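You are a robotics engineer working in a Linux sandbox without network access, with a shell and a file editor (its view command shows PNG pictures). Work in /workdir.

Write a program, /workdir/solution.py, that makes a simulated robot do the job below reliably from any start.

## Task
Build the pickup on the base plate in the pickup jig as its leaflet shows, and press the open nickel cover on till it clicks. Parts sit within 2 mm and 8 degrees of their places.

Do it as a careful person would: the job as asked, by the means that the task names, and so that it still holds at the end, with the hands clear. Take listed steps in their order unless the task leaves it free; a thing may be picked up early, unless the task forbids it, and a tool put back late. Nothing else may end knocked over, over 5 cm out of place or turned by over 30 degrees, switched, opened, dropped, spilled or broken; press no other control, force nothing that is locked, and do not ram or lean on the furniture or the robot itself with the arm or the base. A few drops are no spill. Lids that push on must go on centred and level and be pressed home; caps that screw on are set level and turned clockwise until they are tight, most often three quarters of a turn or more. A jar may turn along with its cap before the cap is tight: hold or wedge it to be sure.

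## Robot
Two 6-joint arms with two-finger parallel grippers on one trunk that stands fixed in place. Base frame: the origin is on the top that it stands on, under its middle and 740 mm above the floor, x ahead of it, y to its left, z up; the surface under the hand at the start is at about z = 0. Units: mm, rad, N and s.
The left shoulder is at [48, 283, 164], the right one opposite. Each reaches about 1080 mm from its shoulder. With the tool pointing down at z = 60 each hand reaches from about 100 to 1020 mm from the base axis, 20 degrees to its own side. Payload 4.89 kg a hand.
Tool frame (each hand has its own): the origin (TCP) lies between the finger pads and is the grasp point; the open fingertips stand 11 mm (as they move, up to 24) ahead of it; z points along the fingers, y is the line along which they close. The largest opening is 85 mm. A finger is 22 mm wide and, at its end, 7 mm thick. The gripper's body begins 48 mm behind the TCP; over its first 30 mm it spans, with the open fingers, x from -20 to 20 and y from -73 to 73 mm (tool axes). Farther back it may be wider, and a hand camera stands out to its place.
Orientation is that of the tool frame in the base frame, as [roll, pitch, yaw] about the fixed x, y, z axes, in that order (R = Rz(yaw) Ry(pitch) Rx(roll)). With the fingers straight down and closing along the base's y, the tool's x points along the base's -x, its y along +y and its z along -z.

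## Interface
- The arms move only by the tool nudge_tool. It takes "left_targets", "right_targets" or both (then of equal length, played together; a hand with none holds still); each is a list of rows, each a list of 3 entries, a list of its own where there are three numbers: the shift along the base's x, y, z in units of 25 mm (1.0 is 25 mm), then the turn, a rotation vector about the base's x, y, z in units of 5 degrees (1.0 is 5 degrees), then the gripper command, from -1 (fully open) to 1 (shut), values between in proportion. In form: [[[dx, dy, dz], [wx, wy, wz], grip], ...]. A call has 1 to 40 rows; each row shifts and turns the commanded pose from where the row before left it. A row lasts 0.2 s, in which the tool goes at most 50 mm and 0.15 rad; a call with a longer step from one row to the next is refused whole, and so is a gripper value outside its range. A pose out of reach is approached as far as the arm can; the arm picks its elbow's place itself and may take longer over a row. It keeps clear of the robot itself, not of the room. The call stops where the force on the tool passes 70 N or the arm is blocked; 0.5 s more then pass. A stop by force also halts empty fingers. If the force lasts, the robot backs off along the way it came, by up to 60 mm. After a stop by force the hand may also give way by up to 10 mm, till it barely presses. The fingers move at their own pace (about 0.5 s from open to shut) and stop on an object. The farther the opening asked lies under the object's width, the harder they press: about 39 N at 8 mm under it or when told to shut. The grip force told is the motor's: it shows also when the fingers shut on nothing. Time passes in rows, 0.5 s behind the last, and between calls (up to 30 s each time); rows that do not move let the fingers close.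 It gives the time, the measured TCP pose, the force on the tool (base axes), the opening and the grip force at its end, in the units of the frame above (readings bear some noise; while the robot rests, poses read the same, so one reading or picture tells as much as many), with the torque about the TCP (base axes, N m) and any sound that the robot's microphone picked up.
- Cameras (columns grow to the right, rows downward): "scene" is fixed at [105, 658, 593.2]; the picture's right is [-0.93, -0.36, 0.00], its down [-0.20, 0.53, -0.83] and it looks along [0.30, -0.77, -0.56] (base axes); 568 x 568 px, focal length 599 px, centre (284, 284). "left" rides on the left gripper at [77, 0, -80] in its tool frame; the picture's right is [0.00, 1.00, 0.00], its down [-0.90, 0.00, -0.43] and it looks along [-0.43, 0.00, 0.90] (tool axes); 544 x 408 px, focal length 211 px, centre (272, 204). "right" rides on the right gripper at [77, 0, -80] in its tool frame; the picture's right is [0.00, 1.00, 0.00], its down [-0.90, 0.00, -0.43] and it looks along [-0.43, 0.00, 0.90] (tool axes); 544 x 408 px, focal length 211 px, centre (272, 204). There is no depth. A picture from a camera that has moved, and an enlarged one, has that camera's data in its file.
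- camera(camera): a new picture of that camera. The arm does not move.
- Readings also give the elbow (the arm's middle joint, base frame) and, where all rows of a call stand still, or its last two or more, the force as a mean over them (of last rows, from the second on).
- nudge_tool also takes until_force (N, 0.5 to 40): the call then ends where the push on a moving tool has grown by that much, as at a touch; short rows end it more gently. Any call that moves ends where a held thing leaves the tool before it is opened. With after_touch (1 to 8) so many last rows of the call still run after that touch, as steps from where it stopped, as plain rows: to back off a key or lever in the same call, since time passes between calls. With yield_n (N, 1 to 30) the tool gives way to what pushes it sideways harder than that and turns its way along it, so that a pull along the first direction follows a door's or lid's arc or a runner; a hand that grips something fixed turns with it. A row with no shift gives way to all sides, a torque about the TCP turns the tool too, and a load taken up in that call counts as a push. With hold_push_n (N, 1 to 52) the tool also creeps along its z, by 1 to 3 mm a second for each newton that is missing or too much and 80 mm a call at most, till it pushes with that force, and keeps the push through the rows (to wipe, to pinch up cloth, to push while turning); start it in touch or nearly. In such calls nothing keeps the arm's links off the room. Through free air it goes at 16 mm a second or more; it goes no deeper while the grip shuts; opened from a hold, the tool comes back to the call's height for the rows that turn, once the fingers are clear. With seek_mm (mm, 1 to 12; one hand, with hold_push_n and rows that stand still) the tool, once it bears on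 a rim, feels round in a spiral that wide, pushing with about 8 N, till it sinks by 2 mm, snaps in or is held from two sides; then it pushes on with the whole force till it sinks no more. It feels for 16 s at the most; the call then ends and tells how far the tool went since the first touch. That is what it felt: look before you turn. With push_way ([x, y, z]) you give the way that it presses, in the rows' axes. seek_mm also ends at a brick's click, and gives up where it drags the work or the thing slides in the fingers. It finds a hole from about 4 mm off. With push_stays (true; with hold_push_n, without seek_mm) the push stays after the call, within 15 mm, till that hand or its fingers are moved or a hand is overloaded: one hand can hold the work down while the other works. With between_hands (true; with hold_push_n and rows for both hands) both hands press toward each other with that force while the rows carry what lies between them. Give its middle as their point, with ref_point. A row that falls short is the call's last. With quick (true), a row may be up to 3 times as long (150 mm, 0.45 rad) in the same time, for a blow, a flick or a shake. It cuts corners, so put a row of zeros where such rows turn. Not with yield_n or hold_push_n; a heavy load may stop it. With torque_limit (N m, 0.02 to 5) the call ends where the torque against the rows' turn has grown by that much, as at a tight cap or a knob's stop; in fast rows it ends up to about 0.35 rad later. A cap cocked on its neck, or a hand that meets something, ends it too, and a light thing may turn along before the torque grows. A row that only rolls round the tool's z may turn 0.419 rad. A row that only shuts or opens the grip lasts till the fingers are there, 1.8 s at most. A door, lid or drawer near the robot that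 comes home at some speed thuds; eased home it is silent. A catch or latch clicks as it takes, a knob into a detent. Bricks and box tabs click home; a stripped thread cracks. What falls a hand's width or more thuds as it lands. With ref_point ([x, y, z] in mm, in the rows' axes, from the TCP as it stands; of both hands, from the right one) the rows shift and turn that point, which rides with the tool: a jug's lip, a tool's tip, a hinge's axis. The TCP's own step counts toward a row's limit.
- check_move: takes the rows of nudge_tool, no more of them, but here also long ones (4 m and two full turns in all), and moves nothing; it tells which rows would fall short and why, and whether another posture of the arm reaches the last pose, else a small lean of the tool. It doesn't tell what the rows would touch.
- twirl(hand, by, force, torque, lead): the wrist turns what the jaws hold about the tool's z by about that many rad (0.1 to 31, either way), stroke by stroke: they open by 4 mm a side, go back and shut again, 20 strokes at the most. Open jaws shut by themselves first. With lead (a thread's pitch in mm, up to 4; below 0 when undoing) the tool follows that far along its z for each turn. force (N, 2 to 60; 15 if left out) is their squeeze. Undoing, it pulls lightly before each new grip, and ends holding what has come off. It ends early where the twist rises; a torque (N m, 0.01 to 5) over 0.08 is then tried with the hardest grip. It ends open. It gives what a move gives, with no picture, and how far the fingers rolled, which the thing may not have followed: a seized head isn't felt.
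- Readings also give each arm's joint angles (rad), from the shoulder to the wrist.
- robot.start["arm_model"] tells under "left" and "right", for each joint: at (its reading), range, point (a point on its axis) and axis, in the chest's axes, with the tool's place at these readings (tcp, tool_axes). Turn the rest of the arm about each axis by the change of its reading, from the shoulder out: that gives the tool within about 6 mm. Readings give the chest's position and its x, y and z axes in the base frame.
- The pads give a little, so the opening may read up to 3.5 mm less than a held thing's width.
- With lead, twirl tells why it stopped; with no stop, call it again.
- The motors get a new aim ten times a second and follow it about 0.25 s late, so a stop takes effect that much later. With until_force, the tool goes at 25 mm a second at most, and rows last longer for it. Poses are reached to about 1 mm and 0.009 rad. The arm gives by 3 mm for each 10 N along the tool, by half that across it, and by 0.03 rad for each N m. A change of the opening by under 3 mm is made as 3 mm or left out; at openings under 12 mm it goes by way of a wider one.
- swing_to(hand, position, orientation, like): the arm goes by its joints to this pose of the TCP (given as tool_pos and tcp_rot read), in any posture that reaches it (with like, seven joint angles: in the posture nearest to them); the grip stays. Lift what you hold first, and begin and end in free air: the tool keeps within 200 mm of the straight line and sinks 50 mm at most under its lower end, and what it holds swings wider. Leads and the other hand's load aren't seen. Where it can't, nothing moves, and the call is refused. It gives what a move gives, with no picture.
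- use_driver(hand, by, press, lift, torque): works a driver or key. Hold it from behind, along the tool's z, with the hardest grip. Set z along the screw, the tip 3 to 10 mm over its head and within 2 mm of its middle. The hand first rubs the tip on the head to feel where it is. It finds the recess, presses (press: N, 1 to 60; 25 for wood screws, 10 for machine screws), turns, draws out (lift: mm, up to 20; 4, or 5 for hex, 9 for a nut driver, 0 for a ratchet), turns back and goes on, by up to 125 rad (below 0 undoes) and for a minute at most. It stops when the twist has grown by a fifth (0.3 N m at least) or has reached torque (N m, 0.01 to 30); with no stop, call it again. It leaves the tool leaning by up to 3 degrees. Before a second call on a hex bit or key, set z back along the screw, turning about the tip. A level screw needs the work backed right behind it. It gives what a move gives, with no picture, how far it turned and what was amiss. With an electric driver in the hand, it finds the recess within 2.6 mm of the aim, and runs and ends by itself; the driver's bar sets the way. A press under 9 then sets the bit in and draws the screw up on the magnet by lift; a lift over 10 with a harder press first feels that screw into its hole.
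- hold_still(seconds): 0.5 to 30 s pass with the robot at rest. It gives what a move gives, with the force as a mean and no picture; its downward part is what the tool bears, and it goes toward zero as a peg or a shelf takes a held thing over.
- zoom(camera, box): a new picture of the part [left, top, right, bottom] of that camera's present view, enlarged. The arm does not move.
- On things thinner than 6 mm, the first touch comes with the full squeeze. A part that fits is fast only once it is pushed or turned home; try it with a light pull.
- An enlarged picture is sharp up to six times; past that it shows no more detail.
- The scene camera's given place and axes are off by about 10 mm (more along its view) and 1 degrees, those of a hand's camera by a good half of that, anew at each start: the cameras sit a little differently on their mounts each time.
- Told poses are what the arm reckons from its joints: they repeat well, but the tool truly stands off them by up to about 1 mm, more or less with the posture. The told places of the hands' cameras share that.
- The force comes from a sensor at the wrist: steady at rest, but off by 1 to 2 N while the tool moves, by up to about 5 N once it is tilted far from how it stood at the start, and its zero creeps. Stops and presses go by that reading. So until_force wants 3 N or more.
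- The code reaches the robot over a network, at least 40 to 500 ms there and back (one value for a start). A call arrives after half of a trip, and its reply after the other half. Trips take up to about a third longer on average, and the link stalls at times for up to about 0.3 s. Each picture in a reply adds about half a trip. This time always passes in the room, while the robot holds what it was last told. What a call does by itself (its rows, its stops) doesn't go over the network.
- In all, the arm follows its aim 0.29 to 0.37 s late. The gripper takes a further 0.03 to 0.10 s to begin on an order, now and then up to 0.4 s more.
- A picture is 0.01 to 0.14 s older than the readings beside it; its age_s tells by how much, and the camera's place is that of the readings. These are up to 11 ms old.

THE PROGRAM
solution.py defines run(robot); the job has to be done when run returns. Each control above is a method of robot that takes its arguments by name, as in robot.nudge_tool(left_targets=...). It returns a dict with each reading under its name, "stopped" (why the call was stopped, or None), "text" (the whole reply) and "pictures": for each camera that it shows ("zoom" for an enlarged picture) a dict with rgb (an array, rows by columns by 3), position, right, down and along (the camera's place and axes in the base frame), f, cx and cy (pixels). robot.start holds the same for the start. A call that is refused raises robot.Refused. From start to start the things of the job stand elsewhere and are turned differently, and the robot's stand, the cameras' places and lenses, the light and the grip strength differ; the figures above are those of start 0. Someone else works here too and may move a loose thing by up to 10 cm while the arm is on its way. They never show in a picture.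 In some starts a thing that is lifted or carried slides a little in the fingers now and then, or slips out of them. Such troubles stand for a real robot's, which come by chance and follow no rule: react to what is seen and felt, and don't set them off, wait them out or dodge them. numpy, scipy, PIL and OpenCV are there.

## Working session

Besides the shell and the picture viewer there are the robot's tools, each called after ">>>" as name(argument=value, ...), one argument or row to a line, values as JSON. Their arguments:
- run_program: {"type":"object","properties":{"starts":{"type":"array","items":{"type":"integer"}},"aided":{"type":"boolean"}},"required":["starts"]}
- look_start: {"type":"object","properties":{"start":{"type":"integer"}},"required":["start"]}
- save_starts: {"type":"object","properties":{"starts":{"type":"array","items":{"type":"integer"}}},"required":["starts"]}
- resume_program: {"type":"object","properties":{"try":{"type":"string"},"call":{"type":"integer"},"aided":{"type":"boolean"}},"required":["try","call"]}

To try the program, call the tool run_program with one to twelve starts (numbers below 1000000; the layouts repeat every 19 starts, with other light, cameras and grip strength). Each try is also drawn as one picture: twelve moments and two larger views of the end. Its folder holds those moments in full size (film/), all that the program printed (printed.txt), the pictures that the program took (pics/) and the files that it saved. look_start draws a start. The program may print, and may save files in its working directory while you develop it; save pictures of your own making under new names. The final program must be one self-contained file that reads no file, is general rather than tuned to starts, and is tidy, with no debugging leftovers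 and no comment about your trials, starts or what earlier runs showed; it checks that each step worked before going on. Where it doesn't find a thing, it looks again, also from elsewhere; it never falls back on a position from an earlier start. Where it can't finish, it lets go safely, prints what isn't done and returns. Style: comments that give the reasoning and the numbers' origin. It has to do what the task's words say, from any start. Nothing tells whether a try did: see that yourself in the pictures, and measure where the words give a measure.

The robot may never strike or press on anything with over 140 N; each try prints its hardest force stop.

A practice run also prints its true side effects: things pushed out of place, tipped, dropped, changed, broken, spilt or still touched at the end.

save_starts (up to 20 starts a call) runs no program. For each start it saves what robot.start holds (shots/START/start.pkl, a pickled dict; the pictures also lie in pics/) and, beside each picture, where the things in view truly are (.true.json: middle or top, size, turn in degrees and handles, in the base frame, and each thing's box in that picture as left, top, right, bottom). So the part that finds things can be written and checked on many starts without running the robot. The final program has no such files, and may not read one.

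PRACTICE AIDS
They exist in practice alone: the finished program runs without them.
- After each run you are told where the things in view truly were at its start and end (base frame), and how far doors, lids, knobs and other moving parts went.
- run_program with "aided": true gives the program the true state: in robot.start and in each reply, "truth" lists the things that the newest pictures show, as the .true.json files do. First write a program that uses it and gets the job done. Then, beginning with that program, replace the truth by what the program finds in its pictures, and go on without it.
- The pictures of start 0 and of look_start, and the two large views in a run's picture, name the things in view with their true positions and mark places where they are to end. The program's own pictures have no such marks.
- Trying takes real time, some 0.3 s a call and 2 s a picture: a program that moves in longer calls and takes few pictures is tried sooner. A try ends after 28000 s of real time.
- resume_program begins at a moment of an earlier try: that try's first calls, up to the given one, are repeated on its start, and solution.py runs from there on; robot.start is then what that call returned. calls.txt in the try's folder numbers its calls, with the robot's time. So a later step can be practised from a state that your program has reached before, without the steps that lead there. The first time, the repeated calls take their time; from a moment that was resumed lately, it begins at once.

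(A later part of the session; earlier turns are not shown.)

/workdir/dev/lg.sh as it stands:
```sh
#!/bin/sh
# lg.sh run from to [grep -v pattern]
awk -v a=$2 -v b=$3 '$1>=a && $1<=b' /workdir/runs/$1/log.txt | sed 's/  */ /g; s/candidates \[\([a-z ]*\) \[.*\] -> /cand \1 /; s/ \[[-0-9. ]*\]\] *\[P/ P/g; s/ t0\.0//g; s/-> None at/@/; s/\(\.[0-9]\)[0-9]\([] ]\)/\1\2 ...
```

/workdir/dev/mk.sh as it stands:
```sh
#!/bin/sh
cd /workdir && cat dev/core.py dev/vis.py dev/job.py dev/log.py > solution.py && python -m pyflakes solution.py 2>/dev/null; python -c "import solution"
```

>>> run_program(
  starts=[187,185,183,184,188,189,191,193,172,173,175,163],
  aided=true,
)

```text
start 187: the program ran to its end; ended at 619 s after 408 calls; force stops 0; side effects: none; picture: runs/071_start187/film.png
truly, at the start (base frame, mm): bar magnet middle [322.0, 155.0, 16.0], turned -86.0 degrees; maple spacer middle [278.0, 150.0, 16.0], turned -90.0 degrees; maple spacer middle [362.0, 150.0, 16.0], turned -90.0 degrees; cream slug coil middle [233.0, 83.0, 6.0], turned 91.0 degrees; black screw coil middle [216.0, -101.0, 6.0], turned 44.0 degrees; pole slug middle [439.0, 172.0, 7.0], turned 179.0 degrees; open nickel cover middle [438.0, 58.0, 9.0], turned 171.0 degrees; pickup leaflet middle [629.0, 0.0, 133.0], turned -90.0 degrees; brass tuner washer middle [400.0, 380.0, 15.0], turned -90.0 degrees; brass tuner washer middle [400.0, 340.0, 15.0], turned -90.0 degrees; brass tuner washer middle [400.0, 420.0, 15.0], turned -90.0 degrees; brass tuner washer middle [400.0, 460.0, 15.0], turned -90.0 degrees; white bone nut middle [465.0, 475.0, 5.0], turned -90.0 degrees; ukulele tuner middle [319.0, 368.0, 21.0], turned -90.0 degrees; ukulele tuner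 middle [319.0, 318.0, 21.0], turned -90.0 degrees; ukulele tuner middle [319.0, 418.0, 21.0], turned -90.0 degrees
truly, at the end (base frame, mm): bar magnet middle [336.0, 1.0, 28.0], turned 90.0 degrees; maple spacer middle [348.0, 1.0, 28.0], turned -90.0 degrees; maple spacer middle [324.0, 1.0, 28.0], turned -90.0 degrees; cream slug coil middle [233.0, 83.0, 6.0], turned 91.0 degrees; black screw coil middle [216.0, -101.0, 6.0], turned 44.0 degrees; open nickel cover middle [438.0, 58.0, 9.0], turned 171.0 degrees; pickup base plate middle [341.0, -12.0, 24.0], turned -90.0 degrees; pickup leaflet middle [629.0, 0.0, 133.0], turned -90.0 degrees; ukulele tuner middle [319.0, 318.0, 21.0], turned -90.0 degrees; tuner nut middle [250.0, 318.0, 3.0], turned -90.0 degrees; cracked bridge middle [355.0, -350.0, 8.0], turned -90.0 degrees; ukulele tuner middle [319.0, 368.0, 21.0], turned -90.0 degrees; tuner nut middle [250.0, 368.0, 3.0], turned -90.0 degrees
Stopped: experiment over. Not done: black coil, cream coil, slug, slug, slug, slug, slug, slug, cover, the cover's click.
 calls 408 t 619.0 retries 1

start 185: the program ran to its end; ended at 517 s after 326 calls; force stops 0; side effects: none; picture: runs/071_start185/film.png
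truly, at the start (base frame, mm): bar magnet middle [313.0, 152.0, 16.0], turned -79.0 degrees; maple spacer middle [278.0, 150.0, 16.0], turned -90.0 degrees; maple spacer middle [362.0, 150.0, 16.0], turned -90.0 degrees; cream slug coil middle [251.0, -110.0, 6.0], turned 62.0 degrees; black screw coil middle [185.0, 97.0, 6.0], turned -173.0 degrees; pole slug middle [403.0, -213.0, 7.0], turned -161.0 degrees; open nickel cover middle [473.0, -242.0, 9.0], turned -76.0 degrees; pickup leaflet middle [613.0, 88.0, 133.0], turned -85.0 degrees; resonator leaflet middle [629.0, -600.0, 133.0], turned -90.0 degrees; pickup base plate middle [341.0, -13.0, 24.0], turned -90.0 degrees; brass thumb screw middle [320.0, -447.0, 62.0], turned -90.0 degrees; cover plate middle [320.0, -520.0, 66.0], turned -90.0 degrees; brass thumb screw middle [320.0, -593.0, 62.0], turned -90.0 degrees; resonator ukulele middle [320.0, -677.0, 39.0], turned -90.0 degrees; cracked bridge middle [355.0, -350.0, 8.0], turned -90.0 degrees; brass tuner washer middle [400.0, 340.0, 15.0], turned -90.0 degrees
truly, at the end (base frame, mm): bar magnet middle [335.0, -1.0, 28.0], turned -91.0 degrees; maple spacer middle [348.0, -1.0, 28.0], turned -90.0 degrees; maple spacer middle [323.0, -1.0, 28.0], turned -90.0 degrees; cream slug coil middle [251.0, -110.0, 6.0], turned 62.0 degrees; black screw coil middle [185.0, 97.0, 6.0], turned -173.0 degrees; open nickel cover middle [473.0, -242.0, 9.0], turned -76.0 degrees; pickup base plate middle [341.0, -14.0, 24.0], turned -90.0 degrees; pickup leaflet middle [613.0, 88.0, 133.0], turned -85.0 degrees; ukulele tuner middle [319.0, 318.0, 21.0], turned -90.0 degrees; tuner nut middle [250.0, 318.0, 3.0], turned -90.0 degrees; cracked bridge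 middle [355.0, -350.0, 8.0], turned -90.0 degrees; ukulele tuner middle [319.0, 368.0, 21.0], turned -90.0 degrees; brass tuner washer middle [400.0, 380.0, 15.0], turned -90.0 degrees; tuner nut middle [250.0, 368.0, 3.0], turned -90.0 degrees
Stopped: experiment over. Not done: black coil, cream coil, slug, slug, slug, slug, slug, slug, cover, the cover's click.
 calls 326 t 517.2 retries 0

start 183: the program ran to its end; ended at 612 s after 330 calls; force stops 0; side effects: none; picture: runs/071_start183/film.png
truly, at the start (base frame, mm): bar magnet middle [312.0, 141.0, 16.0], turned -90.0 degrees; maple spacer middle [278.0, 150.0, 16.0], turned -90.0 degrees; maple spacer middle [341.0, 150.0, 16.0], turned -88.0 degrees; cream slug coil middle [230.0, 173.0, 6.0], turned 78.0 degrees; black screw coil middle [184.0, 65.0, 6.0], turned 148.0 degrees; pole slug middle [414.0, 32.0, 7.0], turned 62.0 degrees; pole slug middle [505.0, -160.0, 7.0], turned -142.0 degrees; open nickel cover middle [447.0, 182.0, 9.0], turned 115.0 degrees; pickup leaflet middle [629.0, 0.0, 133.0], turned -90.0 degrees; brass tuner washer middle [400.0, 340.0, 15.0], turned -90.0 degrees; brass tuner washer middle [400.0, 380.0, 15.0], turned -90.0 degrees; brass tuner washer middle [400.0, 420.0, 15.0], turned -90.0 degrees; cracked bridge middle [355.0, -350.0, 8.0], turned -90.0 degrees; brass thumb screw middle [320.0, -447.0, 62.0], turned -90.0 degrees; ukulele tuner middle [319.0, 318.0, 21.0], turned -90.0 degrees; white bone nut middle [465.0, 475.0, 5.0], turned -90.0 degrees
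truly, at the end (base frame, mm): bar magnet middle [335.0, 0.0, 28.0], turned -90.0 degrees; maple spacer middle [323.0, 0.0, 28.0], turned 90.0 degrees; maple spacer middle [349.0, 1.0, 28.0], turned -90.0 degrees; cream slug coil middle [230.0, 173.0, 6.0], turned 78.0 degrees; black screw coil middle [184.0, 65.0, 6.0], turned 148.0 degrees; open nickel cover middle [447.0, 182.0, 9.0], turned 115.0 degrees; pickup base plate middle [341.0, -13.0, 24.0], turned -90.0 degrees; pickup leaflet middle [629.0, 0.0, 133.0], turned -90.0 degrees; ukulele tuner middle [319.0, 318.0, 21.0], turned -90.0 degrees; brass tuner washer middle [400.0, 340.0, 15.0], turned -90.0 degrees; tuner nut middle [250.0, 318.0, 3.0], turned -90.0 degrees; cracked bridge middle [355.0, -350.0, 8.0], turned -90.0 degrees; ukulele tuner middle [319.0, 368.0, 21.0], turned -90.0 degrees; brass tuner washer middle [400.0, 380.0, 15.0], turned -90.0 degrees; tuner nut middle [250.0, 368.0, 3.0], turned -90.0 degrees
Stopped: experiment over. Not done: black coil, cream coil, slug, slug, slug, slug, slug, slug, cover, the cover's click.
 calls 330 t 611.9 retries 0

start 184: the program ran to its end; ended at 580 s after 393 calls; force stops 0; side effects: none; picture: runs/071_start184/film.png
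truly, at the start (base frame, mm): bar magnet middle [310.0, 42.0, 16.0], turned -94.0 degrees; maple spacer middle [278.0, 50.0, 16.0], turned -90.0 degrees; maple spacer middle [362.0, 50.0, 16.0], turned -90.0 degrees; cream slug coil middle [440.0, -26.0, 6.0], turned -123.0 degrees; black screw coil middle [199.0, -197.0, 6.0], turned 85.0 degrees; pole slug middle [429.0, 97.0, 7.0], turned -114.0 degrees; pole slug middle [493.0, 53.0, 7.0], turned -53.0 degrees; open nickel cover middle [436.0, -266.0, 9.0], turned 98.0 degrees; pickup leaflet middle [629.0, -100.0, 133.0], turned -90.0 degrees; tuner leaflet middle [629.0, 510.0, 133.0], turned -90.0 degrees; pickup base plate middle [341.0, -113.0, 24.0], turned -90.0 degrees; white bone nut middle [465.0, 375.0, 5.0], turned -90.0 degrees; cracked bridge middle [355.0, -450.0, 8.0], turned -90.0 degrees
truly, at the end (base frame, mm): bar magnet middle [336.0, -101.0, 28.0], turned 90.0 degrees; maple spacer middle [323.0, -101.0, 28.0], turned 90.0 degrees; maple spacer middle [348.0, -102.0, 28.0], turned 90.0 degrees; cream slug coil middle [440.0, -26.0, 6.0], turned -123.0 degrees; black screw coil middle [199.0, -197.0, 6.0], turned 85.0 degrees; pole slug middle [401.0, -106.0, 7.0], turned 96.0 degrees; pole slug middle [394.0, -30.0, 7.0], turned 11.0 degrees; open nickel cover middle [436.0, -266.0, 9.0], turned 98.0 degrees; pickup base plate middle [341.0, -114.0, 24.0], turned -90.0 degrees; pickup leaflet middle [629.0, -100.0, 133.0], turned -90.0 degrees; ukulele tuner middle [319.0, 218.0, 21.0], turned -90.0 degrees; cracked bridge middle [355.0, -450.0, 8.0], turned -90.0 degrees; ukulele tuner middle [319.0, 268.0, 21.0], turned -90.0 degrees; brass tuner washer middle [400.0, 280.0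, 15.0], turned -90.0 degrees; tuner nut middle [250.0, 268.0, 3.0], turned -90.0 degrees
Stopped: experiment over. Not done: black coil, cream coil, slug, slug, slug, slug, slug, slug, cover, the cover's click.
 calls 393 t 580.2 retries 0

start 188: the program ran to its end; ended at 491 s after 326 calls; force stops 0; side effects: none; picture: runs/071_start188/film.png
truly, at the start (base frame, mm): bar magnet middle [260.0, 104.0, 16.0], turned -90.0 degrees; maple spacer middle [229.0, 100.0, 16.0], turned -89.0 degrees; maple spacer middle [312.0, 100.0, 16.0], turned -90.0 degrees; cream slug coil middle [382.0, 25.0, 6.0], turned 91.0 degrees; black screw coil middle [397.0, -122.0, 6.0], turned -66.0 degrees; pole slug middle [149.0, -190.0, 7.0], turned -168.0 degrees; pole slug middle [264.0, 46.0, 7.0], turned -127.0 degrees; pole slug middle [221.0, -14.0, 7.0], turned -160.0 degrees; pole slug middle [410.0, -57.0, 7.0], turned -130.0 degrees; pole slug middle [419.0, -35.0, 7.0], turned 166.0 degrees; pole slug middle [327.0, -141.0, 7.0], turned -28.0 degrees; open nickel cover middle [144.0, 23.0, 9.0], turned 62.0 degrees; pickup leaflet middle [568.0, -47.0, 133.0], turned -88.0 degrees; brass tuner washer middle [350.0, 290.0, 15.0], turned -90.0 degrees; brass tuner washer middle [350.0, 330.0, 15.0], turned -90.0 degrees; pickup base plate middle [291.0, -63.0, 24.0], turned -90.0 degrees
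truly, at the end (base frame, mm): bar magnet middle [285.0, -51.0, 28.0], turned -90.0 degrees; maple spacer middle [273.0, -51.0, 28.0], turned 89.0 degrees; maple spacer middle [298.0, -51.0, 28.0], turned 90.0 degrees; cream slug coil middle [382.0, 25.0, 6.0], turned 91.0 degrees; black screw coil middle [397.0, -122.0, 6.0], turned -66.0 degrees; pole slug middle [149.0, -190.0, 7.0], turned -168.0 degrees; pole slug middle [264.0, 46.0, 7.0], turned -127.0 degrees; pole slug middle [221.0, -14.0, 7.0], turned -160.0 degrees; pole slug middle [410.0, -57.0, 7.0], turned -130.0 degrees; pole slug middle [419.0, -35.0, 7.0], turned 166.0 degrees; pole slug middle [327.0, -141.0, 7.0], turned -28.0 degrees; open nickel cover middle [144.0, 23.0, 9.0], turned 62.0 degrees; pickup base plate middle [291.0, -64.0, 24.0], turned -90.0 degrees; pickup leaflet middle [568.0, -47.0, 133.0], turned -88.0 degrees; ukulele tuner middle [269.0, 268.0, 21.0], turned -90.0 degrees; brass tuner washer middle [350.0, 290.0, 15.0], turned -90.0 degrees
Stopped: experiment over. Not done: black coil, cream coil, slug, slug, slug, slug, slug, slug, cover, the cover's click.
 calls 326 t 490.9 retries 0

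start 189: the program ran to its end; ended at 464 s after 354 calls; force stops 0; side effects: none; picture: runs/071_start189/film.png
truly, at the start (base frame, mm): bar magnet middle [327.0, 47.0, 16.0], turned -79.0 degrees; maple spacer middle [279.0, 52.0, 16.0], turned -89.0 degrees; maple spacer middle [362.0, 50.0, 16.0], turned -90.0 degrees; cream slug coil middle [478.0, -16.0, 6.0], turned -151.0 degrees; black screw coil middle [241.0, -98.0, 6.0], turned 21.0 degrees; pole slug middle [419.0, -103.0, 7.0], turned 160.0 degrees; open nickel cover middle [488.0, -145.0, 9.0], turned -78.0 degrees; tuner leaflet middle [629.0, 510.0, 133.0], turned -90.0 degrees; resonator leaflet middle [629.0, -700.0, 133.0], turned -90.0 degrees; white bone nut middle [465.0, 375.0, 5.0], turned -90.0 degrees; brass tuner washer middle [400.0, 240.0, 15.0], turned -90.0 degrees; pickup leaflet middle [629.0, -100.0, 133.0], turned -90.0 degrees; brass tuner washer middle [400.0, 280.0, 15.0], turned -90.0 degrees; brass tuner washer middle [400.0, 320.0, 15.0], turned -90.0 degrees; brass tuner washer middle [400.0, 360.0, 15.0], turned -90.0 degrees; ukulele tuner middle [319.0, 218.0, 21.0], turned -90.0 degrees
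truly, at the end (base frame, mm): bar magnet middle [335.0, -101.0, 28.0], turned 89.0 degrees; maple spacer middle [347.0, -101.0, 28.0], turned -90.0 degrees; maple spacer middle [323.0, -101.0, 28.0], turned -90.0 degrees; cream slug coil middle [478.0, -16.0, 6.0], turned -151.0 degrees; black screw coil middle [241.0, -98.0, 6.0], turned 21.0 degrees; pole slug middle [406.0, -78.0, 7.0], turned 116.0 degrees; open nickel cover middle [488.0, -145.0, 9.0], turned -78.0 degrees; pickup base plate middle [341.0, -114.0, 24.0], turned -90.0 degrees; pickup leaflet middle [629.0, -100.0, 133.0], turned -90.0 degrees; ukulele tuner middle [319.0, 218.0, 21.0], turned -90.0 degrees; brass tuner washer middle [400.0, 240.0, 15.0], turned -90.0 degrees; tuner nut middle [250.0, 218.0, 3.0], turned -90.0 degrees; cracked bridge middle [355.0, -450.0, 8.0], turned -90.0 degrees; ukulele tuner middle [319.0, 268.0, 21.0], turned -90.0 degrees; brass tuner washer middle [400.0, 280.0, 15.0], turned -90.0 degrees; tuner nut middle [250.0, 268.0, 3.0], turned -90.0 degrees
Stopped: experiment over. Not done: black coil, cream coil, slug, slug, slug, slug, slug, slug, cover, the cover's click.
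 calls 354 t 463.9 retries 0

start 191: the program ran to its end; ended at 532 s after 324 calls; force stops 0; side effects: none; picture: runs/071_start191/film.png
truly, at the start (base frame, mm): bar magnet middle [329.0, 648.0, 16.0], turned -97.0 degrees; maple spacer middle [278.0, 650.0, 16.0], turned -90.0 degrees; maple spacer middle [362.0, 650.0, 16.0], turned -90.0 degrees; cream slug coil middle [296.0, 742.0, 6.0], turned -109.0 degrees; black screw coil middle [236.0, 492.0, 6.0], turned 24.0 degrees; pole slug middle [248.0, 565.0, 7.0], turned 6.0 degrees; open nickel cover middle [401.0, 746.0, 9.0], turned -169.0 degrees; tuner nut middle [250.0, 918.0, 3.0], turned -90.0 degrees; tuner nut middle [250.0, 868.0, 3.0], turned -90.0 degrees; tuner nut middle [250.0, 968.0, 3.0], turned -90.0 degrees; ukulele tuner middle [319.0, 918.0, 21.0], turned -90.0 degrees; ukulele tuner middle [319.0, 868.0, 21.0], turned -90.0 degrees; ukulele tuner middle [319.0, 968.0, 21.0], turned -90.0 degrees; tuner nut middle [250.0, 818.0, 3.0], turned -90.0 degrees; ukulele tuner middle [319.0, 818.0, 21.0], turned -90.0 degrees; brass thumb screw middle [320.0, 53.0, 62.0], turned -90.0 degrees
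truly, at the end (base frame, mm): bar magnet middle [335.0, 500.0, 28.0], turned -90.0 degrees; maple spacer middle [323.0, 501.0, 28.0], turned 90.0 degrees; maple spacer middle [348.0, 501.0, 28.0], turned 90.0 degrees; cream slug coil middle [296.0, 742.0, 6.0], turned -109.0 degrees; black screw coil middle [236.0, 492.0, 6.0], turned 24.0 degrees; open nickel cover middle [401.0, 746.0, 9.0], turned -169.0 degrees; pickup base plate middle [341.0, 488.0, 24.0], turned -90.0 degrees; pickup leaflet middle [621.0, 516.0, 133.0], turned -89.0 degrees; ukulele tuner middle [319.0, 818.0, 21.0], turned -90.0 degrees; brass tuner washer middle [400.0, 840.0, 15.0], turned -90.0 degrees; tuner nut middle [250.0, 818.0, 3.0], turned -90.0 degrees; cracked bridge middle [355.0, 150.0, 8.0], turned -90.0 degrees; ukulele tuner middle [319.0, 868.0, 21.0], turned -90.0 degrees; brass tuner washer middle [400.0, 880.0, 15.0], turned -90.0 degrees; tuner nut middle [250.0, 868.0, 3.0], turned -90.0 degrees
Stopped: experiment over. Not done: black coil, cream coil, slug, slug, slug, slug, slug, slug, cover, the cover's click.
 calls 324 t 532.0 retries 0

start 193: the program ran to its end; ended at 665 s after 475 calls; force stops 0; side effects: none; picture: runs/071_start193/film.png
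truly, at the start (base frame, mm): bar magnet middle [279.0, 205.0, 16.0], turned -90.0 degrees; maple spacer middle [228.0, 200.0, 16.0], turned -90.0 degrees; maple spacer middle [312.0, 200.0, 16.0], turned -90.0 degrees; cream slug coil middle [426.0, 158.0, 6.0], turned 102.0 degrees; black screw coil middle [146.0, 123.0, 6.0], turned -80.0 degrees; pole slug middle [371.0, 150.0, 7.0], turned -53.0 degrees; pole slug middle [371.0, -91.0, 7.0], turned -105.0 degrees; pole slug middle [408.0, 103.0, 7.0], turned 62.0 degrees; open nickel cover middle [152.0, -81.0, 9.0], turned 63.0 degrees; pickup leaflet middle [578.0, 84.0, 133.0], turned -91.0 degrees; brass tuner washer middle [350.0, 390.0, 15.0], turned -90.0 degrees; pickup base plate middle [291.0, 37.0, 24.0], turned -90.0 degrees; brass tuner washer middle [350.0, 430.0, 15.0], turned -90.0 degrees; ukulele tuner middle [269.0, 368.0, 21.0], turned -90.0 degrees; brass tuner washer middle [350.0, 470.0, 15.0], turned -90.0 degrees; white bone nut middle [415.0, 525.0, 5.0], turned -90.0 degrees
truly, at the end (base frame, mm): bar magnet middle [286.0, 50.0, 28.0], turned -90.0 degrees; maple spacer middle [273.0, 50.0, 28.0], turned 90.0 degrees; maple spacer middle [298.0, 50.0, 28.0], turned 90.0 degrees; cream slug coil middle [426.0, 158.0, 6.0], turned 102.0 degrees; black screw coil middle [146.0, 123.0, 6.0], turned -80.0 degrees; pole slug middle [336.0, -192.0, 7.0], turned 148.0 degrees; pole slug middle [332.0, -218.0, 7.0], turned -146.0 degrees; pole slug middle [258.0, -195.0, 7.0], turned -166.0 degrees; open nickel cover middle [152.0, -81.0, 9.0], turned 63.0 degrees; pickup base plate middle [291.0, 37.0, 24.0], turned -90.0 degrees; pickup leaflet middle [578.0, 84.0, 133.0], turned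 -91.0 degrees; ukulele tuner middle [269.0, 368.0, 21.0], turned -90.0 degrees; brass tuner washer middle [350.0, 390.0, 15.0], turned -90.0 degrees; tuner nut middle [200.0, 368.0, 3.0], turned -90.0 degrees; cracked bridge middle [305.0, -300.0, 8.0], turned -90.0 degrees; ukulele tuner middle [269.0, 418.0, 21.0], turned -90.0 degrees
Stopped: experiment over. Not done: black coil, cream coil, slug, slug, slug, slug, slug, slug, cover, the cover's click.
 calls 475 t 665.3 retries 2

start 172: the program ran to its end; ended at 479 s after 363 calls; force stops 0; side effects: none; picture: runs/071_start172/film.png
truly, at the start (base frame, mm): bar magnet middle [329.0, 648.0, 16.0], turned -97.0 degrees; maple spacer middle [278.0, 650.0, 16.0], turned -90.0 degrees; maple spacer middle [362.0, 650.0, 16.0], turned -90.0 degrees; cream slug coil middle [296.0, 742.0, 6.0], turned -109.0 degrees; black screw coil middle [236.0, 492.0, 6.0], turned 24.0 degrees; open nickel cover middle [401.0, 746.0, 9.0], turned -169.0 degrees; brass thumb screw middle [320.0, 53.0, 62.0], turned -90.0 degrees; cover plate middle [320.0, -20.0, 66.0], turned -90.0 degrees; pickup base plate middle [340.0, 487.0, 24.0], turned -90.0 degrees; resonator leaflet middle [629.0, -100.0, 133.0], turned -90.0 degrees; brass thumb screw middle [320.0, -93.0, 62.0], turned -90.0 degrees; cracked bridge middle [355.0, 150.0, 8.0], turned -90.0 degrees; resonator ukulele middle [320.0, -177.0, 39.0], turned -90.0 degrees; pickup leaflet middle [621.0, 516.0, 133.0], turned -89.0 degrees
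truly, at the end (base frame, mm): bar magnet middle [335.0, 500.0, 28.0], turned 90.0 degrees; maple spacer middle [348.0, 500.0, 28.0], turned -90.0 degrees; maple spacer middle [322.0, 501.0, 28.0], turned -90.0 degrees; cream slug coil middle [296.0, 742.0, 6.0], turned -109.0 degrees; black screw coil middle [205.0, 550.0, 6.0], turned 69.0 degrees; open nickel cover middle [401.0, 746.0, 9.0], turned -169.0 degrees; pickup base plate middle [341.0, 488.0, 24.0], turned -90.0 degrees; pickup leaflet middle [621.0, 516.0, 133.0], turned -89.0 degrees; ukulele tuner middle [319.0, 818.0, 21.0], turned -90.0 degrees; tuner nut middle [250.0, 818.0, 3.0], turned -90.0 degrees; cracked bridge middle [355.0, 150.0, 8.0], turned -90.0 degrees; ukulele tuner middle [319.0, 868.0, 21.0], turned -90.0 degrees; tuner nut middle [250.0, 868.0, 3.0], turned -90.0 degrees
Stopped: experiment over. Not done: black coil, cream coil, slug, slug, slug, slug, slug, slug, cover, the cover's click.
 calls 363 t 478.7 retries 1

start 173: the program ran to its end; ended at 487 s after 325 calls; force stops 0; side effects: none; picture: runs/071_start173/film.png
truly, at the start (base frame, mm): bar magnet middle [327.0, 156.0, 16.0], turned -91.0 degrees; maple spacer middle [282.0, 151.0, 16.0], turned -91.0 degrees; maple spacer middle [362.0, 150.0, 16.0], turned -90.0 degrees; cream slug coil middle [200.0, -128.0, 6.0], turned 24.0 degrees; black screw coil middle [178.0, -225.0, 6.0], turned -91.0 degrees; pole slug middle [474.0, -76.0, 7.0], turned 27.0 degrees; pole slug middle [438.0, -60.0, 7.0], turned 34.0 degrees; open nickel cover middle [460.0, -135.0, 9.0], turned 89.0 degrees; pickup leaflet middle [614.0, 61.0, 133.0], turned -86.0 degrees; brass tuner washer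 middle [400.0, 340.0, 15.0], turned -90.0 degrees; brass tuner washer middle [400.0, 380.0, 15.0], turned -90.0 degrees; brass tuner washer middle [400.0, 420.0, 15.0], turned -90.0 degrees; white bone nut middle [465.0, 475.0, 5.0], turned -90.0 degrees; ukulele tuner middle [319.0, 318.0, 21.0], turned -90.0 degrees; brass tuner washer middle [400.0, 460.0, 15.0], turned -90.0 degrees; ukulele tuner middle [319.0, 368.0, 21.0], turned -90.0 degrees
truly, at the end (base frame, mm): bar magnet middle [336.0, -1.0, 28.0], turned -90.0 degrees; maple spacer middle [348.0, -1.0, 28.0], turned -90.0 degrees; maple spacer middle [323.0, -1.0, 28.0], turned -90.0 degrees; cream slug coil middle [200.0, -128.0, 6.0], turned 24.0 degrees; black screw coil middle [178.0, -225.0, 6.0], turned -91.0 degrees; open nickel cover middle [460.0, -135.0, 9.0], turned 89.0 degrees; pickup base plate middle [341.0, -14.0, 24.0], turned -90.0 degrees; pickup leaflet middle [614.0, 61.0, 133.0], turned -86.0 degrees; ukulele tuner middle [319.0, 318.0, 21.0], turned -90.0 degrees; brass tuner washer middle [400.0, 340.0, 15.0], turned -90.0 degrees; tuner nut middle [250.0, 318.0, 3.0], turned -90.0 degrees; cracked bridge middle [355.0, -350.0, 8.0], turned -90.0 degrees; ukulele tuner middle [319.0, 368.0, 21.0], turned -90.0 degrees; tuner nut middle [250.0, 368.0, 3.0], turned -90.0 degrees
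Stopped: experiment over. Not done: black coil, cream coil, slug, slug, slug, slug, slug, slug, cover, the cover's click.
 calls 325 t 486.7 retries 0

start 175: the program ran to its end; ended at 523 s after 393 calls; force stops 0; side effects: none; picture: runs/071_start175/film.png
truly, at the start (base frame, mm): bar magnet middle [320.0, 250.0, 16.0], turned -90.0 degrees; maple spacer middle [278.0, 250.0, 16.0], turned -90.0 degrees; maple spacer middle [360.0, 249.0, 16.0], turned -86.0 degrees; cream slug coil middle [414.0, -42.0, 6.0], turned -130.0 degrees; black screw coil middle [208.0, -7.0, 6.0], turned 85.0 degrees; pole slug middle [379.0, 184.0, 7.0], turned -162.0 degrees; open nickel cover middle [451.0, 147.0, 9.0], turned 107.0 degrees; pickup leaflet middle [623.0, 120.0, 133.0], turned -91.0 degrees; brass thumb screw middle [320.0, -347.0, 62.0], turned -90.0 degrees; cracked bridge middle [355.0, -250.0, 8.0], turned -90.0 degrees; pickup base plate middle [341.0, 87.0, 24.0], turned -90.0 degrees; cover plate middle [320.0, -420.0, 66.0], turned -90.0 degrees; resonator leaflet middle [629.0, -500.0, 133.0], turned -90.0 degrees; brass tuner washer middle [400.0, 440.0, 15.0], turned -90.0 degrees; brass tuner washer middle [400.0, 480.0, 15.0], turned -90.0 degrees; ukulele tuner middle [319.0, 418.0, 21.0], turned -90.0 degrees
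truly, at the end (base frame, mm): bar magnet middle [336.0, 100.0, 28.0], turned -89.0 degrees; maple spacer middle [348.0, 100.0, 28.0], turned -90.0 degrees; maple spacer middle [323.0, 100.0, 28.0], turned -90.0 degrees; cream slug coil middle [414.0, -42.0, 6.0], turned -130.0 degrees; black screw coil middle [208.0, -7.0, 6.0], turned 85.0 degrees; pole slug middle [214.0, -144.0, 7.0], turned 65.0 degrees; pole slug middle [229.0, 125.0, 7.0], turned -128.0 degrees; pole slug middle [394.0, -157.0, 7.0], turned -178.0 degrees; open nickel cover middle [451.0, 147.0, 9.0], turned 107.0 degrees; pickup base plate middle [341.0, 87.0, 24.0], turned -90.0 degrees; pickup leaflet middle [623.0, 120.0, 133.0], turned -91.0 degrees; ukulele tuner middle [319.0, 418.0, 21.0], turned -90.0 degrees; brass tuner washer middle [400.0, 440.0, 15.0], turned -90.0 degrees; tuner nut middle [250.0, 418.0, 3.0], turned -90.0 degrees; cracked bridge middle [355.0, -250.0, 8.0], turned -90.0 degrees; ukulele tuner middle [319.0, 468.0, 21.0], turned -90.0 degrees
Stopped: experiment over. Not done: black coil, cream coil, slug, slug, slug, slug, slug, slug, cover, the cover's click.
 calls 393 t 523.0 retries 0

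start 163: the program ran to its end; ended at 499 s after 330 calls; force stops 0; side effects: none; picture: runs/071_start163/film.png
truly, at the start (base frame, mm): bar magnet middle [313.0, 156.0, 16.0], turned -87.0 degrees; maple spacer middle [278.0, 150.0, 16.0], turned -90.0 degrees; maple spacer middle [362.0, 150.0, 16.0], turned -90.0 degrees; cream slug coil middle [503.0, 1.0, 6.0], turned 92.0 degrees; black screw coil middle [214.0, -184.0, 6.0], turned -157.0 degrees; open nickel cover middle [234.0, 20.0, 9.0], turned 80.0 degrees; pickup leaflet middle [629.0, 0.0, 133.0], turned -90.0 degrees; cracked bridge middle [355.0, -350.0, 8.0], turned -90.0 degrees; pickup base plate middle [341.0, -13.0, 24.0], turned -90.0 degrees; brass tuner washer middle [400.0, 340.0, 15.0], turned -90.0 degrees; brass tuner washer middle [400.0, 380.0, 15.0], turned -90.0 degrees; cover plate middle [320.0, -520.0, 66.0], turned -90.0 degrees; ukulele tuner middle [319.0, 318.0, 21.0], turned -90.0 degrees; new bridge middle [320.0, -520.0, 58.0], turned -90.0 degrees; brass tuner washer middle [400.0, 420.0, 15.0], turned -90.0 degrees; ukulele tuner middle [319.0, 368.0, 21.0], turned -90.0 degrees
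truly, at the end (base frame, mm): bar magnet middle [335.0, 0.0, 28.0], turned -90.0 degrees; maple spacer middle [348.0, 0.0, 28.0], turned -90.0 degrees; maple spacer middle [322.0, -1.0, 28.0], turned -89.0 degrees; cream slug coil middle [503.0, 1.0, 6.0], turned 92.0 degrees; black screw coil middle [214.0, -184.0, 6.0], turned -157.0 degrees; open nickel cover middle [234.0, 20.0, 9.0], turned 80.0 degrees; pickup base plate middle [341.0, -13.0, 24.0], turned -90.0 degrees; pickup leaflet middle [629.0, 0.0, 133.0], turned -90.0 degrees; ukulele tuner middle [319.0, 318.0, 21.0], turned -90.0 degrees; brass tuner washer middle [400.0, 340.0, 15.0], turned -90.0 degrees; tuner nut middle [250.0, 318.0, 3.0], turned -90.0 degrees; cracked bridge middle [355.0, -350.0, 8.0], turned -90.0 degrees; ukulele tuner middle [319.0, 368.0, 21.0], turned -90.0 degrees; brass tuner washer middle [400.0, 380.0, 15.0], turned -90.0 degrees; tuner nut middle [250.0, 368.0, 3.0], turned -90.0 degrees
Stopped: experiment over. Not done: black coil, cream coil, slug, slug, slug, slug, slug, slug, cover, the cover's click.
 calls 330 t 498.5 retries 0
```

```bash
cd /workdir; python dev/sm.py 071 900 | sed 's/[0-9]* seatedF;/s;/g'
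```

```text
071_start163:  || magnet: s; s; || spacer(-12.6,0): s; s; || spacer(12.6,0): s; s; || : 330 END t=498 Stopped: experiment over. Not done: black coil, cream coil, slug, slug, slug, slug, slug, slug, cover, the cover's click.;
071_start172:  || magnet: 75 X put 'part slipped out of fingers'); s; s; s; || spacer(-12.6,0): s; s; || spacer(12.6,0): s; s; || : 363 END t=478 Stopped: experiment over. Not done: black coil, cream coil, slug, slug, slug, slug, slug, slug, cover, the cover's click.;
071_start173:  || magnet: s; s; || spacer(-12.6,0): s; s; || spacer(12.6,0): s; s; || : 325 END t=486 Stopped: experiment over. Not done: black coil, cream coil, slug, slug, slug, slug, slug, slug, cover, the cover's click.;
071_start175:  || magnet: s; 106 check_holdF; 106 park; s; s; 167 check_holdF; 167 park; s; || spacer(-12.6,0): s; s; || spacer(12.6,0): s; s; || : 393 END t=523 Stopped: experiment over. Not done: black coil, cream coil, slug, slug, slug, slug, slug, slug, cover, the cover's click.;
071_start183:  || magnet: s; s; || spacer(-12.6,0): s; s; || spacer(12.6,0): s; s; || : 330 END t=611 Stopped: experiment over. Not done: black coil, cream coil, slug, slug, slug, slug, slug, slug, cover, the cover's click.;
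071_start184:  || magnet: s; s; || spacer(-12.6,0): 168 check_holdF; 168 park; s; s; s; || spacer(12.6,0): 286 check_holdF; 286 park; s; s; s; || : 393 END t=580 Stopped: experiment over. Not done: black coil, cream coil, slug, slug, slug, slug, slug, slug, cover, the cover's click.;
071_start185:  || magnet: s; s; || spacer(-12.6,0): s; s; || spacer(12.6,0): s; s; || : 326 END t=517 Stopped: experiment over. Not done: black coil, cream coil, slug, slug, slug, slug, slug, slug, cover, the cover's click.;
071_start187:  || magnet: s; s; 136 X put 'part slipped out of fingers'); s; 183 park; s; || spacer(-12.6,0): s; s; || spacer(12.6,0): s; s; || : 408 END t=619 Stopped: experiment over. Not done: black coil, cream coil, slug, slug, slug, slug, slug, slug, cover, the cover's click.;
071_start188:  || magnet: s; s; || spacer(-12.6,0): s; s; || spacer(12.6,0): s; s; || : 326 END t=490 Stopped: experiment over. Not done: black coil, cream coil, slug, slug, slug, slug, slug, slug, cover, the cover's click.;
071_start189:  || magnet: s; s; 133 check_holdF; 133 park; s; || spacer(-12.6,0): s; s; || spacer(12.6,0): s; s; || : 354 END t=463 Stopped: experiment over. Not done: black coil, cream coil, slug, slug, slug, slug, slug, slug, cover, the cover's click.;
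071_start191:  || magnet: s; s; || spacer(-12.6,0): s; s; || spacer(12.6,0): s; s; || : 324 END t=532 Stopped: experiment over. Not done: black coil, cream coil, slug, slug, slug, slug, slug, slug, cover, the cover's click.;
071_start193:  || magnet: s; 106 check_holdF; 106 park; s; s; 165 check_holdF; 165 park; s; 189 X grasp 'magnet is no longer there'); 189 X take 'magnet is no longer there'); s; || spacer(-12.6,0): 248 check_holdF; 248 park; s; s; s; || spacer(12.6,0): 369 check_holdF; 369 park; s; s; s; || : 475 END t=665 Stopped: experiment over. Not done: black coil, cream coil, slug, slug, slug, slug, slug, slug, cover, the cover's click.;
```

```bash
cd /workdir && cat runs/071_*/log.txt | grep -o "> grasp \[G([^)]*)" | sort | uniq -c | sort -rn; cat runs/071_*/log.txt | grep -c "grasp  -> False"; cat dev/st9.py; W=130 sh dev/lg.sh 071_start187 225 262
```

```text
     29 > grasp [G(0,0,10)
     23 > grasp [G(-90,0,0)
     22 > grasp [G(90,0,0)
     20 > grasp [G(0,0,-12)
     13 > grasp [G(0,0,-10)
      5 > grasp [G(0,0,12)
      5 > grasp [G(-180,0,-10)
      4 > grasp [G(-180,0,10)
0
# spacers against the plate at first check and at the last; the plate's wander
exec(open('/workdir/dev/off.py').read())
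import re
P=lambda l:np.array([float(x) for x in re.search(r'fit P\((\S+) (\S+) \S+ y(\S+)',l).groups()])[:2]
F={};W={}
for d in sorted(sum((glob.glob('/workdir/runs/%s_*'%p) for p in sys.argv[1:]),[])):
    L=open(d+'/log.txt').read().split('\n'); plate=None; first={}; seq={}
    for i,l in enumerate(L):
        if re.search(r'match plate.* fit',l): plate=P(l); seq.setdefault('p0',plate)
        m=re.search(r'seated \[(\w+|\w+ coil)\((\S+), (\S+)\) V\d+( 0.30)?\] -> (True|False)',l)
        if m and 'fit' in L[i-1] and m[1]!='slug':
            u=float(m[2]); p=P(L[i-1]); e=p-plate-[u,0]
            if m[1] in('magnet','spacer'): F.setdefault((m[1],u,bool(m[4])),[]).append((*e,int(d.split('start')[1]),m[5]=='True'))
            if not m[4] and m[5]=='True': seq[m[1]+m[2]]=plate if m[1] in('magnet','spacer','black coil') else p-[u,0]
    k=list(seq)
    for a,b in zip(k,k[1:]): W.setdefault((a,b),[]).append(seq[b]-seq[a])
    if 'cover0' in seq: W.setdefault(('spacer12.6','END'),[]).append(seq['cover0']-seq['spacer12.6']); W.setdefault(('p0','END'),[]).append(seq['cover0']-seq['p0'])
for k in sorted(F):
    A=np.array(F[k]); r=np.hypot(*A[:,:2].T); print(k,len(A),'mean',A[:,:2].mean(0),'sd',A[:,:2].std(0),'r>.8',(r>.8).sum(),'r>1',(r>1).sum(),'max',r.max().round(2),'rej',(A[:,3]==0).sum())
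for k in W:
    A=np.array(W[k]); r=np.hypot(*A.T)
    if len(A)>5: print(k,len(A),'mean',A.mean(0),'sd',A.std(0),'max',r.max().round(2))
 228 match plate d[2.1 0.9 0.0] s0.8 fit P(336.4 -0.1 26.4 y-0.7 s0.84)
 228 match magnet d[0.0 0.0 0.0] s0.9 fit P(336.6 -0.0 30.4 y-0.5 s0.81)
 228 seated [magnet(0, 0) V228] -> True
 228 cand spacer [[P(363.4 149.7 18.4 y-0.0 s0.95) P(279.4 149.7 18.4 y-0.0 s0.95) P(561.4 -212.2 4.4 y80.0 s0.70) P(551.4 205.7 3
 232 confirm [spacer P(363.4 149.7 18.4 y-0.0 s0.95) [321.6 148.8 362.9]] -> [spacer P(363.4 149.8 18.4 y-0.2 s1.00) V230 True] m0
 232 > attempt [spacer(-12.6, 0) [spacer P(363.4 149.8 18.4 y-0.2 s1.00) V230 True]] t=374
 233 > grasp [G(0,0,-10) P(363.4 149.8 18.4 y-0.2 s1.00)] t=374
 236 open_to [63.0] @ [353.3 149.6 94.7] F [0.0 1.0 0.8] w 63.2 q 0.0 
 237 match spacer d[-0.3 -0.3 0.0] s0.9 fit P(363.3 149.4 18.4 y-0.1 s1.00)
 238 lower [[353.3 149.4 47.4]] -> -1.1 at [353.4 149.5 46.3] F [0.0 0.5 0.8] w 63.2 q 0.1 
 239 match spacer d[0.0 0.3 0.0] s0.9 fit P(363.4 149.7 18.4 y-0.1 s1.00)
 241 lower [[353.4 149.8 34.0]] -> -0.5 at [353.7 150.1 33.5] F [0.4 0.6 0.9] w 63.2 q 0.0 
 242 open_to [49.5] @ [353.7 150.0 33.5] F [0.1 0.4 0.5] w 53.9 q 12.1 
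 243 take -> G(0,0,-10)
 243 > put [spacer(-12.6, 0)] t=391
 247 match spacer d[0.3 -0.3 0.0] s0.9 fit P(353.9 -0.2 79.7 y-0.1 t0.3 s0.95)
 249 match spacer d[-0.3 -0.6 0.0] s0.9 fit P(353.8 -0.6 57.0 y-0.6 t0.2 s0.98)
 250 match plate d[-0.3 -0.3 0.0] s0.8 fit P(336.2 -0.3 26.4 y-0.5 s0.95)
 253 line_up [spacer(-12.6, 0)] @ [313.9 0.3 59.1] F [-0.2 0.3 0.7] w 53.9 q 12.4 
 254 lower [[313.9 0.0 43.2] 6 0.7] -> 3.2 at [313.6 -0.3 46.5] F [-0.6 -0.6 2.5] w 53.9 q 12.2 STOP
 254 insert [spacer 45.7] -> True
 255 open_to [59.4] @ [313.6 -0.3 46.5] F [0.0 -0.3 0.6] w 59.2 q 0.2 
 260 match plate d[0.0 0.6 0.0] s0.8 fit P(336.3 0.4 26.4 y-0.6 s0.95)
 260 match spacer d[-0.6 -0.9 0.0] s0.9 fit P(323.1 -0.2 30.4 y-1.3 s1.00)
 260 seated [spacer(-12.6, 0) V260] -> False
 260 match spacer d[-0.6 -0.9 0.0] s0.9 fit P(323.1 -0.2 30.4 y-1.3 s1.00)
 260 > attempt [spacer(-12.6, 0) [spacer P(323.1 -0.2 30.4 y-1.3 s1.00) V260 True]] t=415
 261 > grasp [G(0,0,-12) P(323.1 -0.2 30.4 y-1.3 s1.00)] t=415
```

```bash
cd /workdir && sh dev/mk.sh
```

```text
(no output)
```

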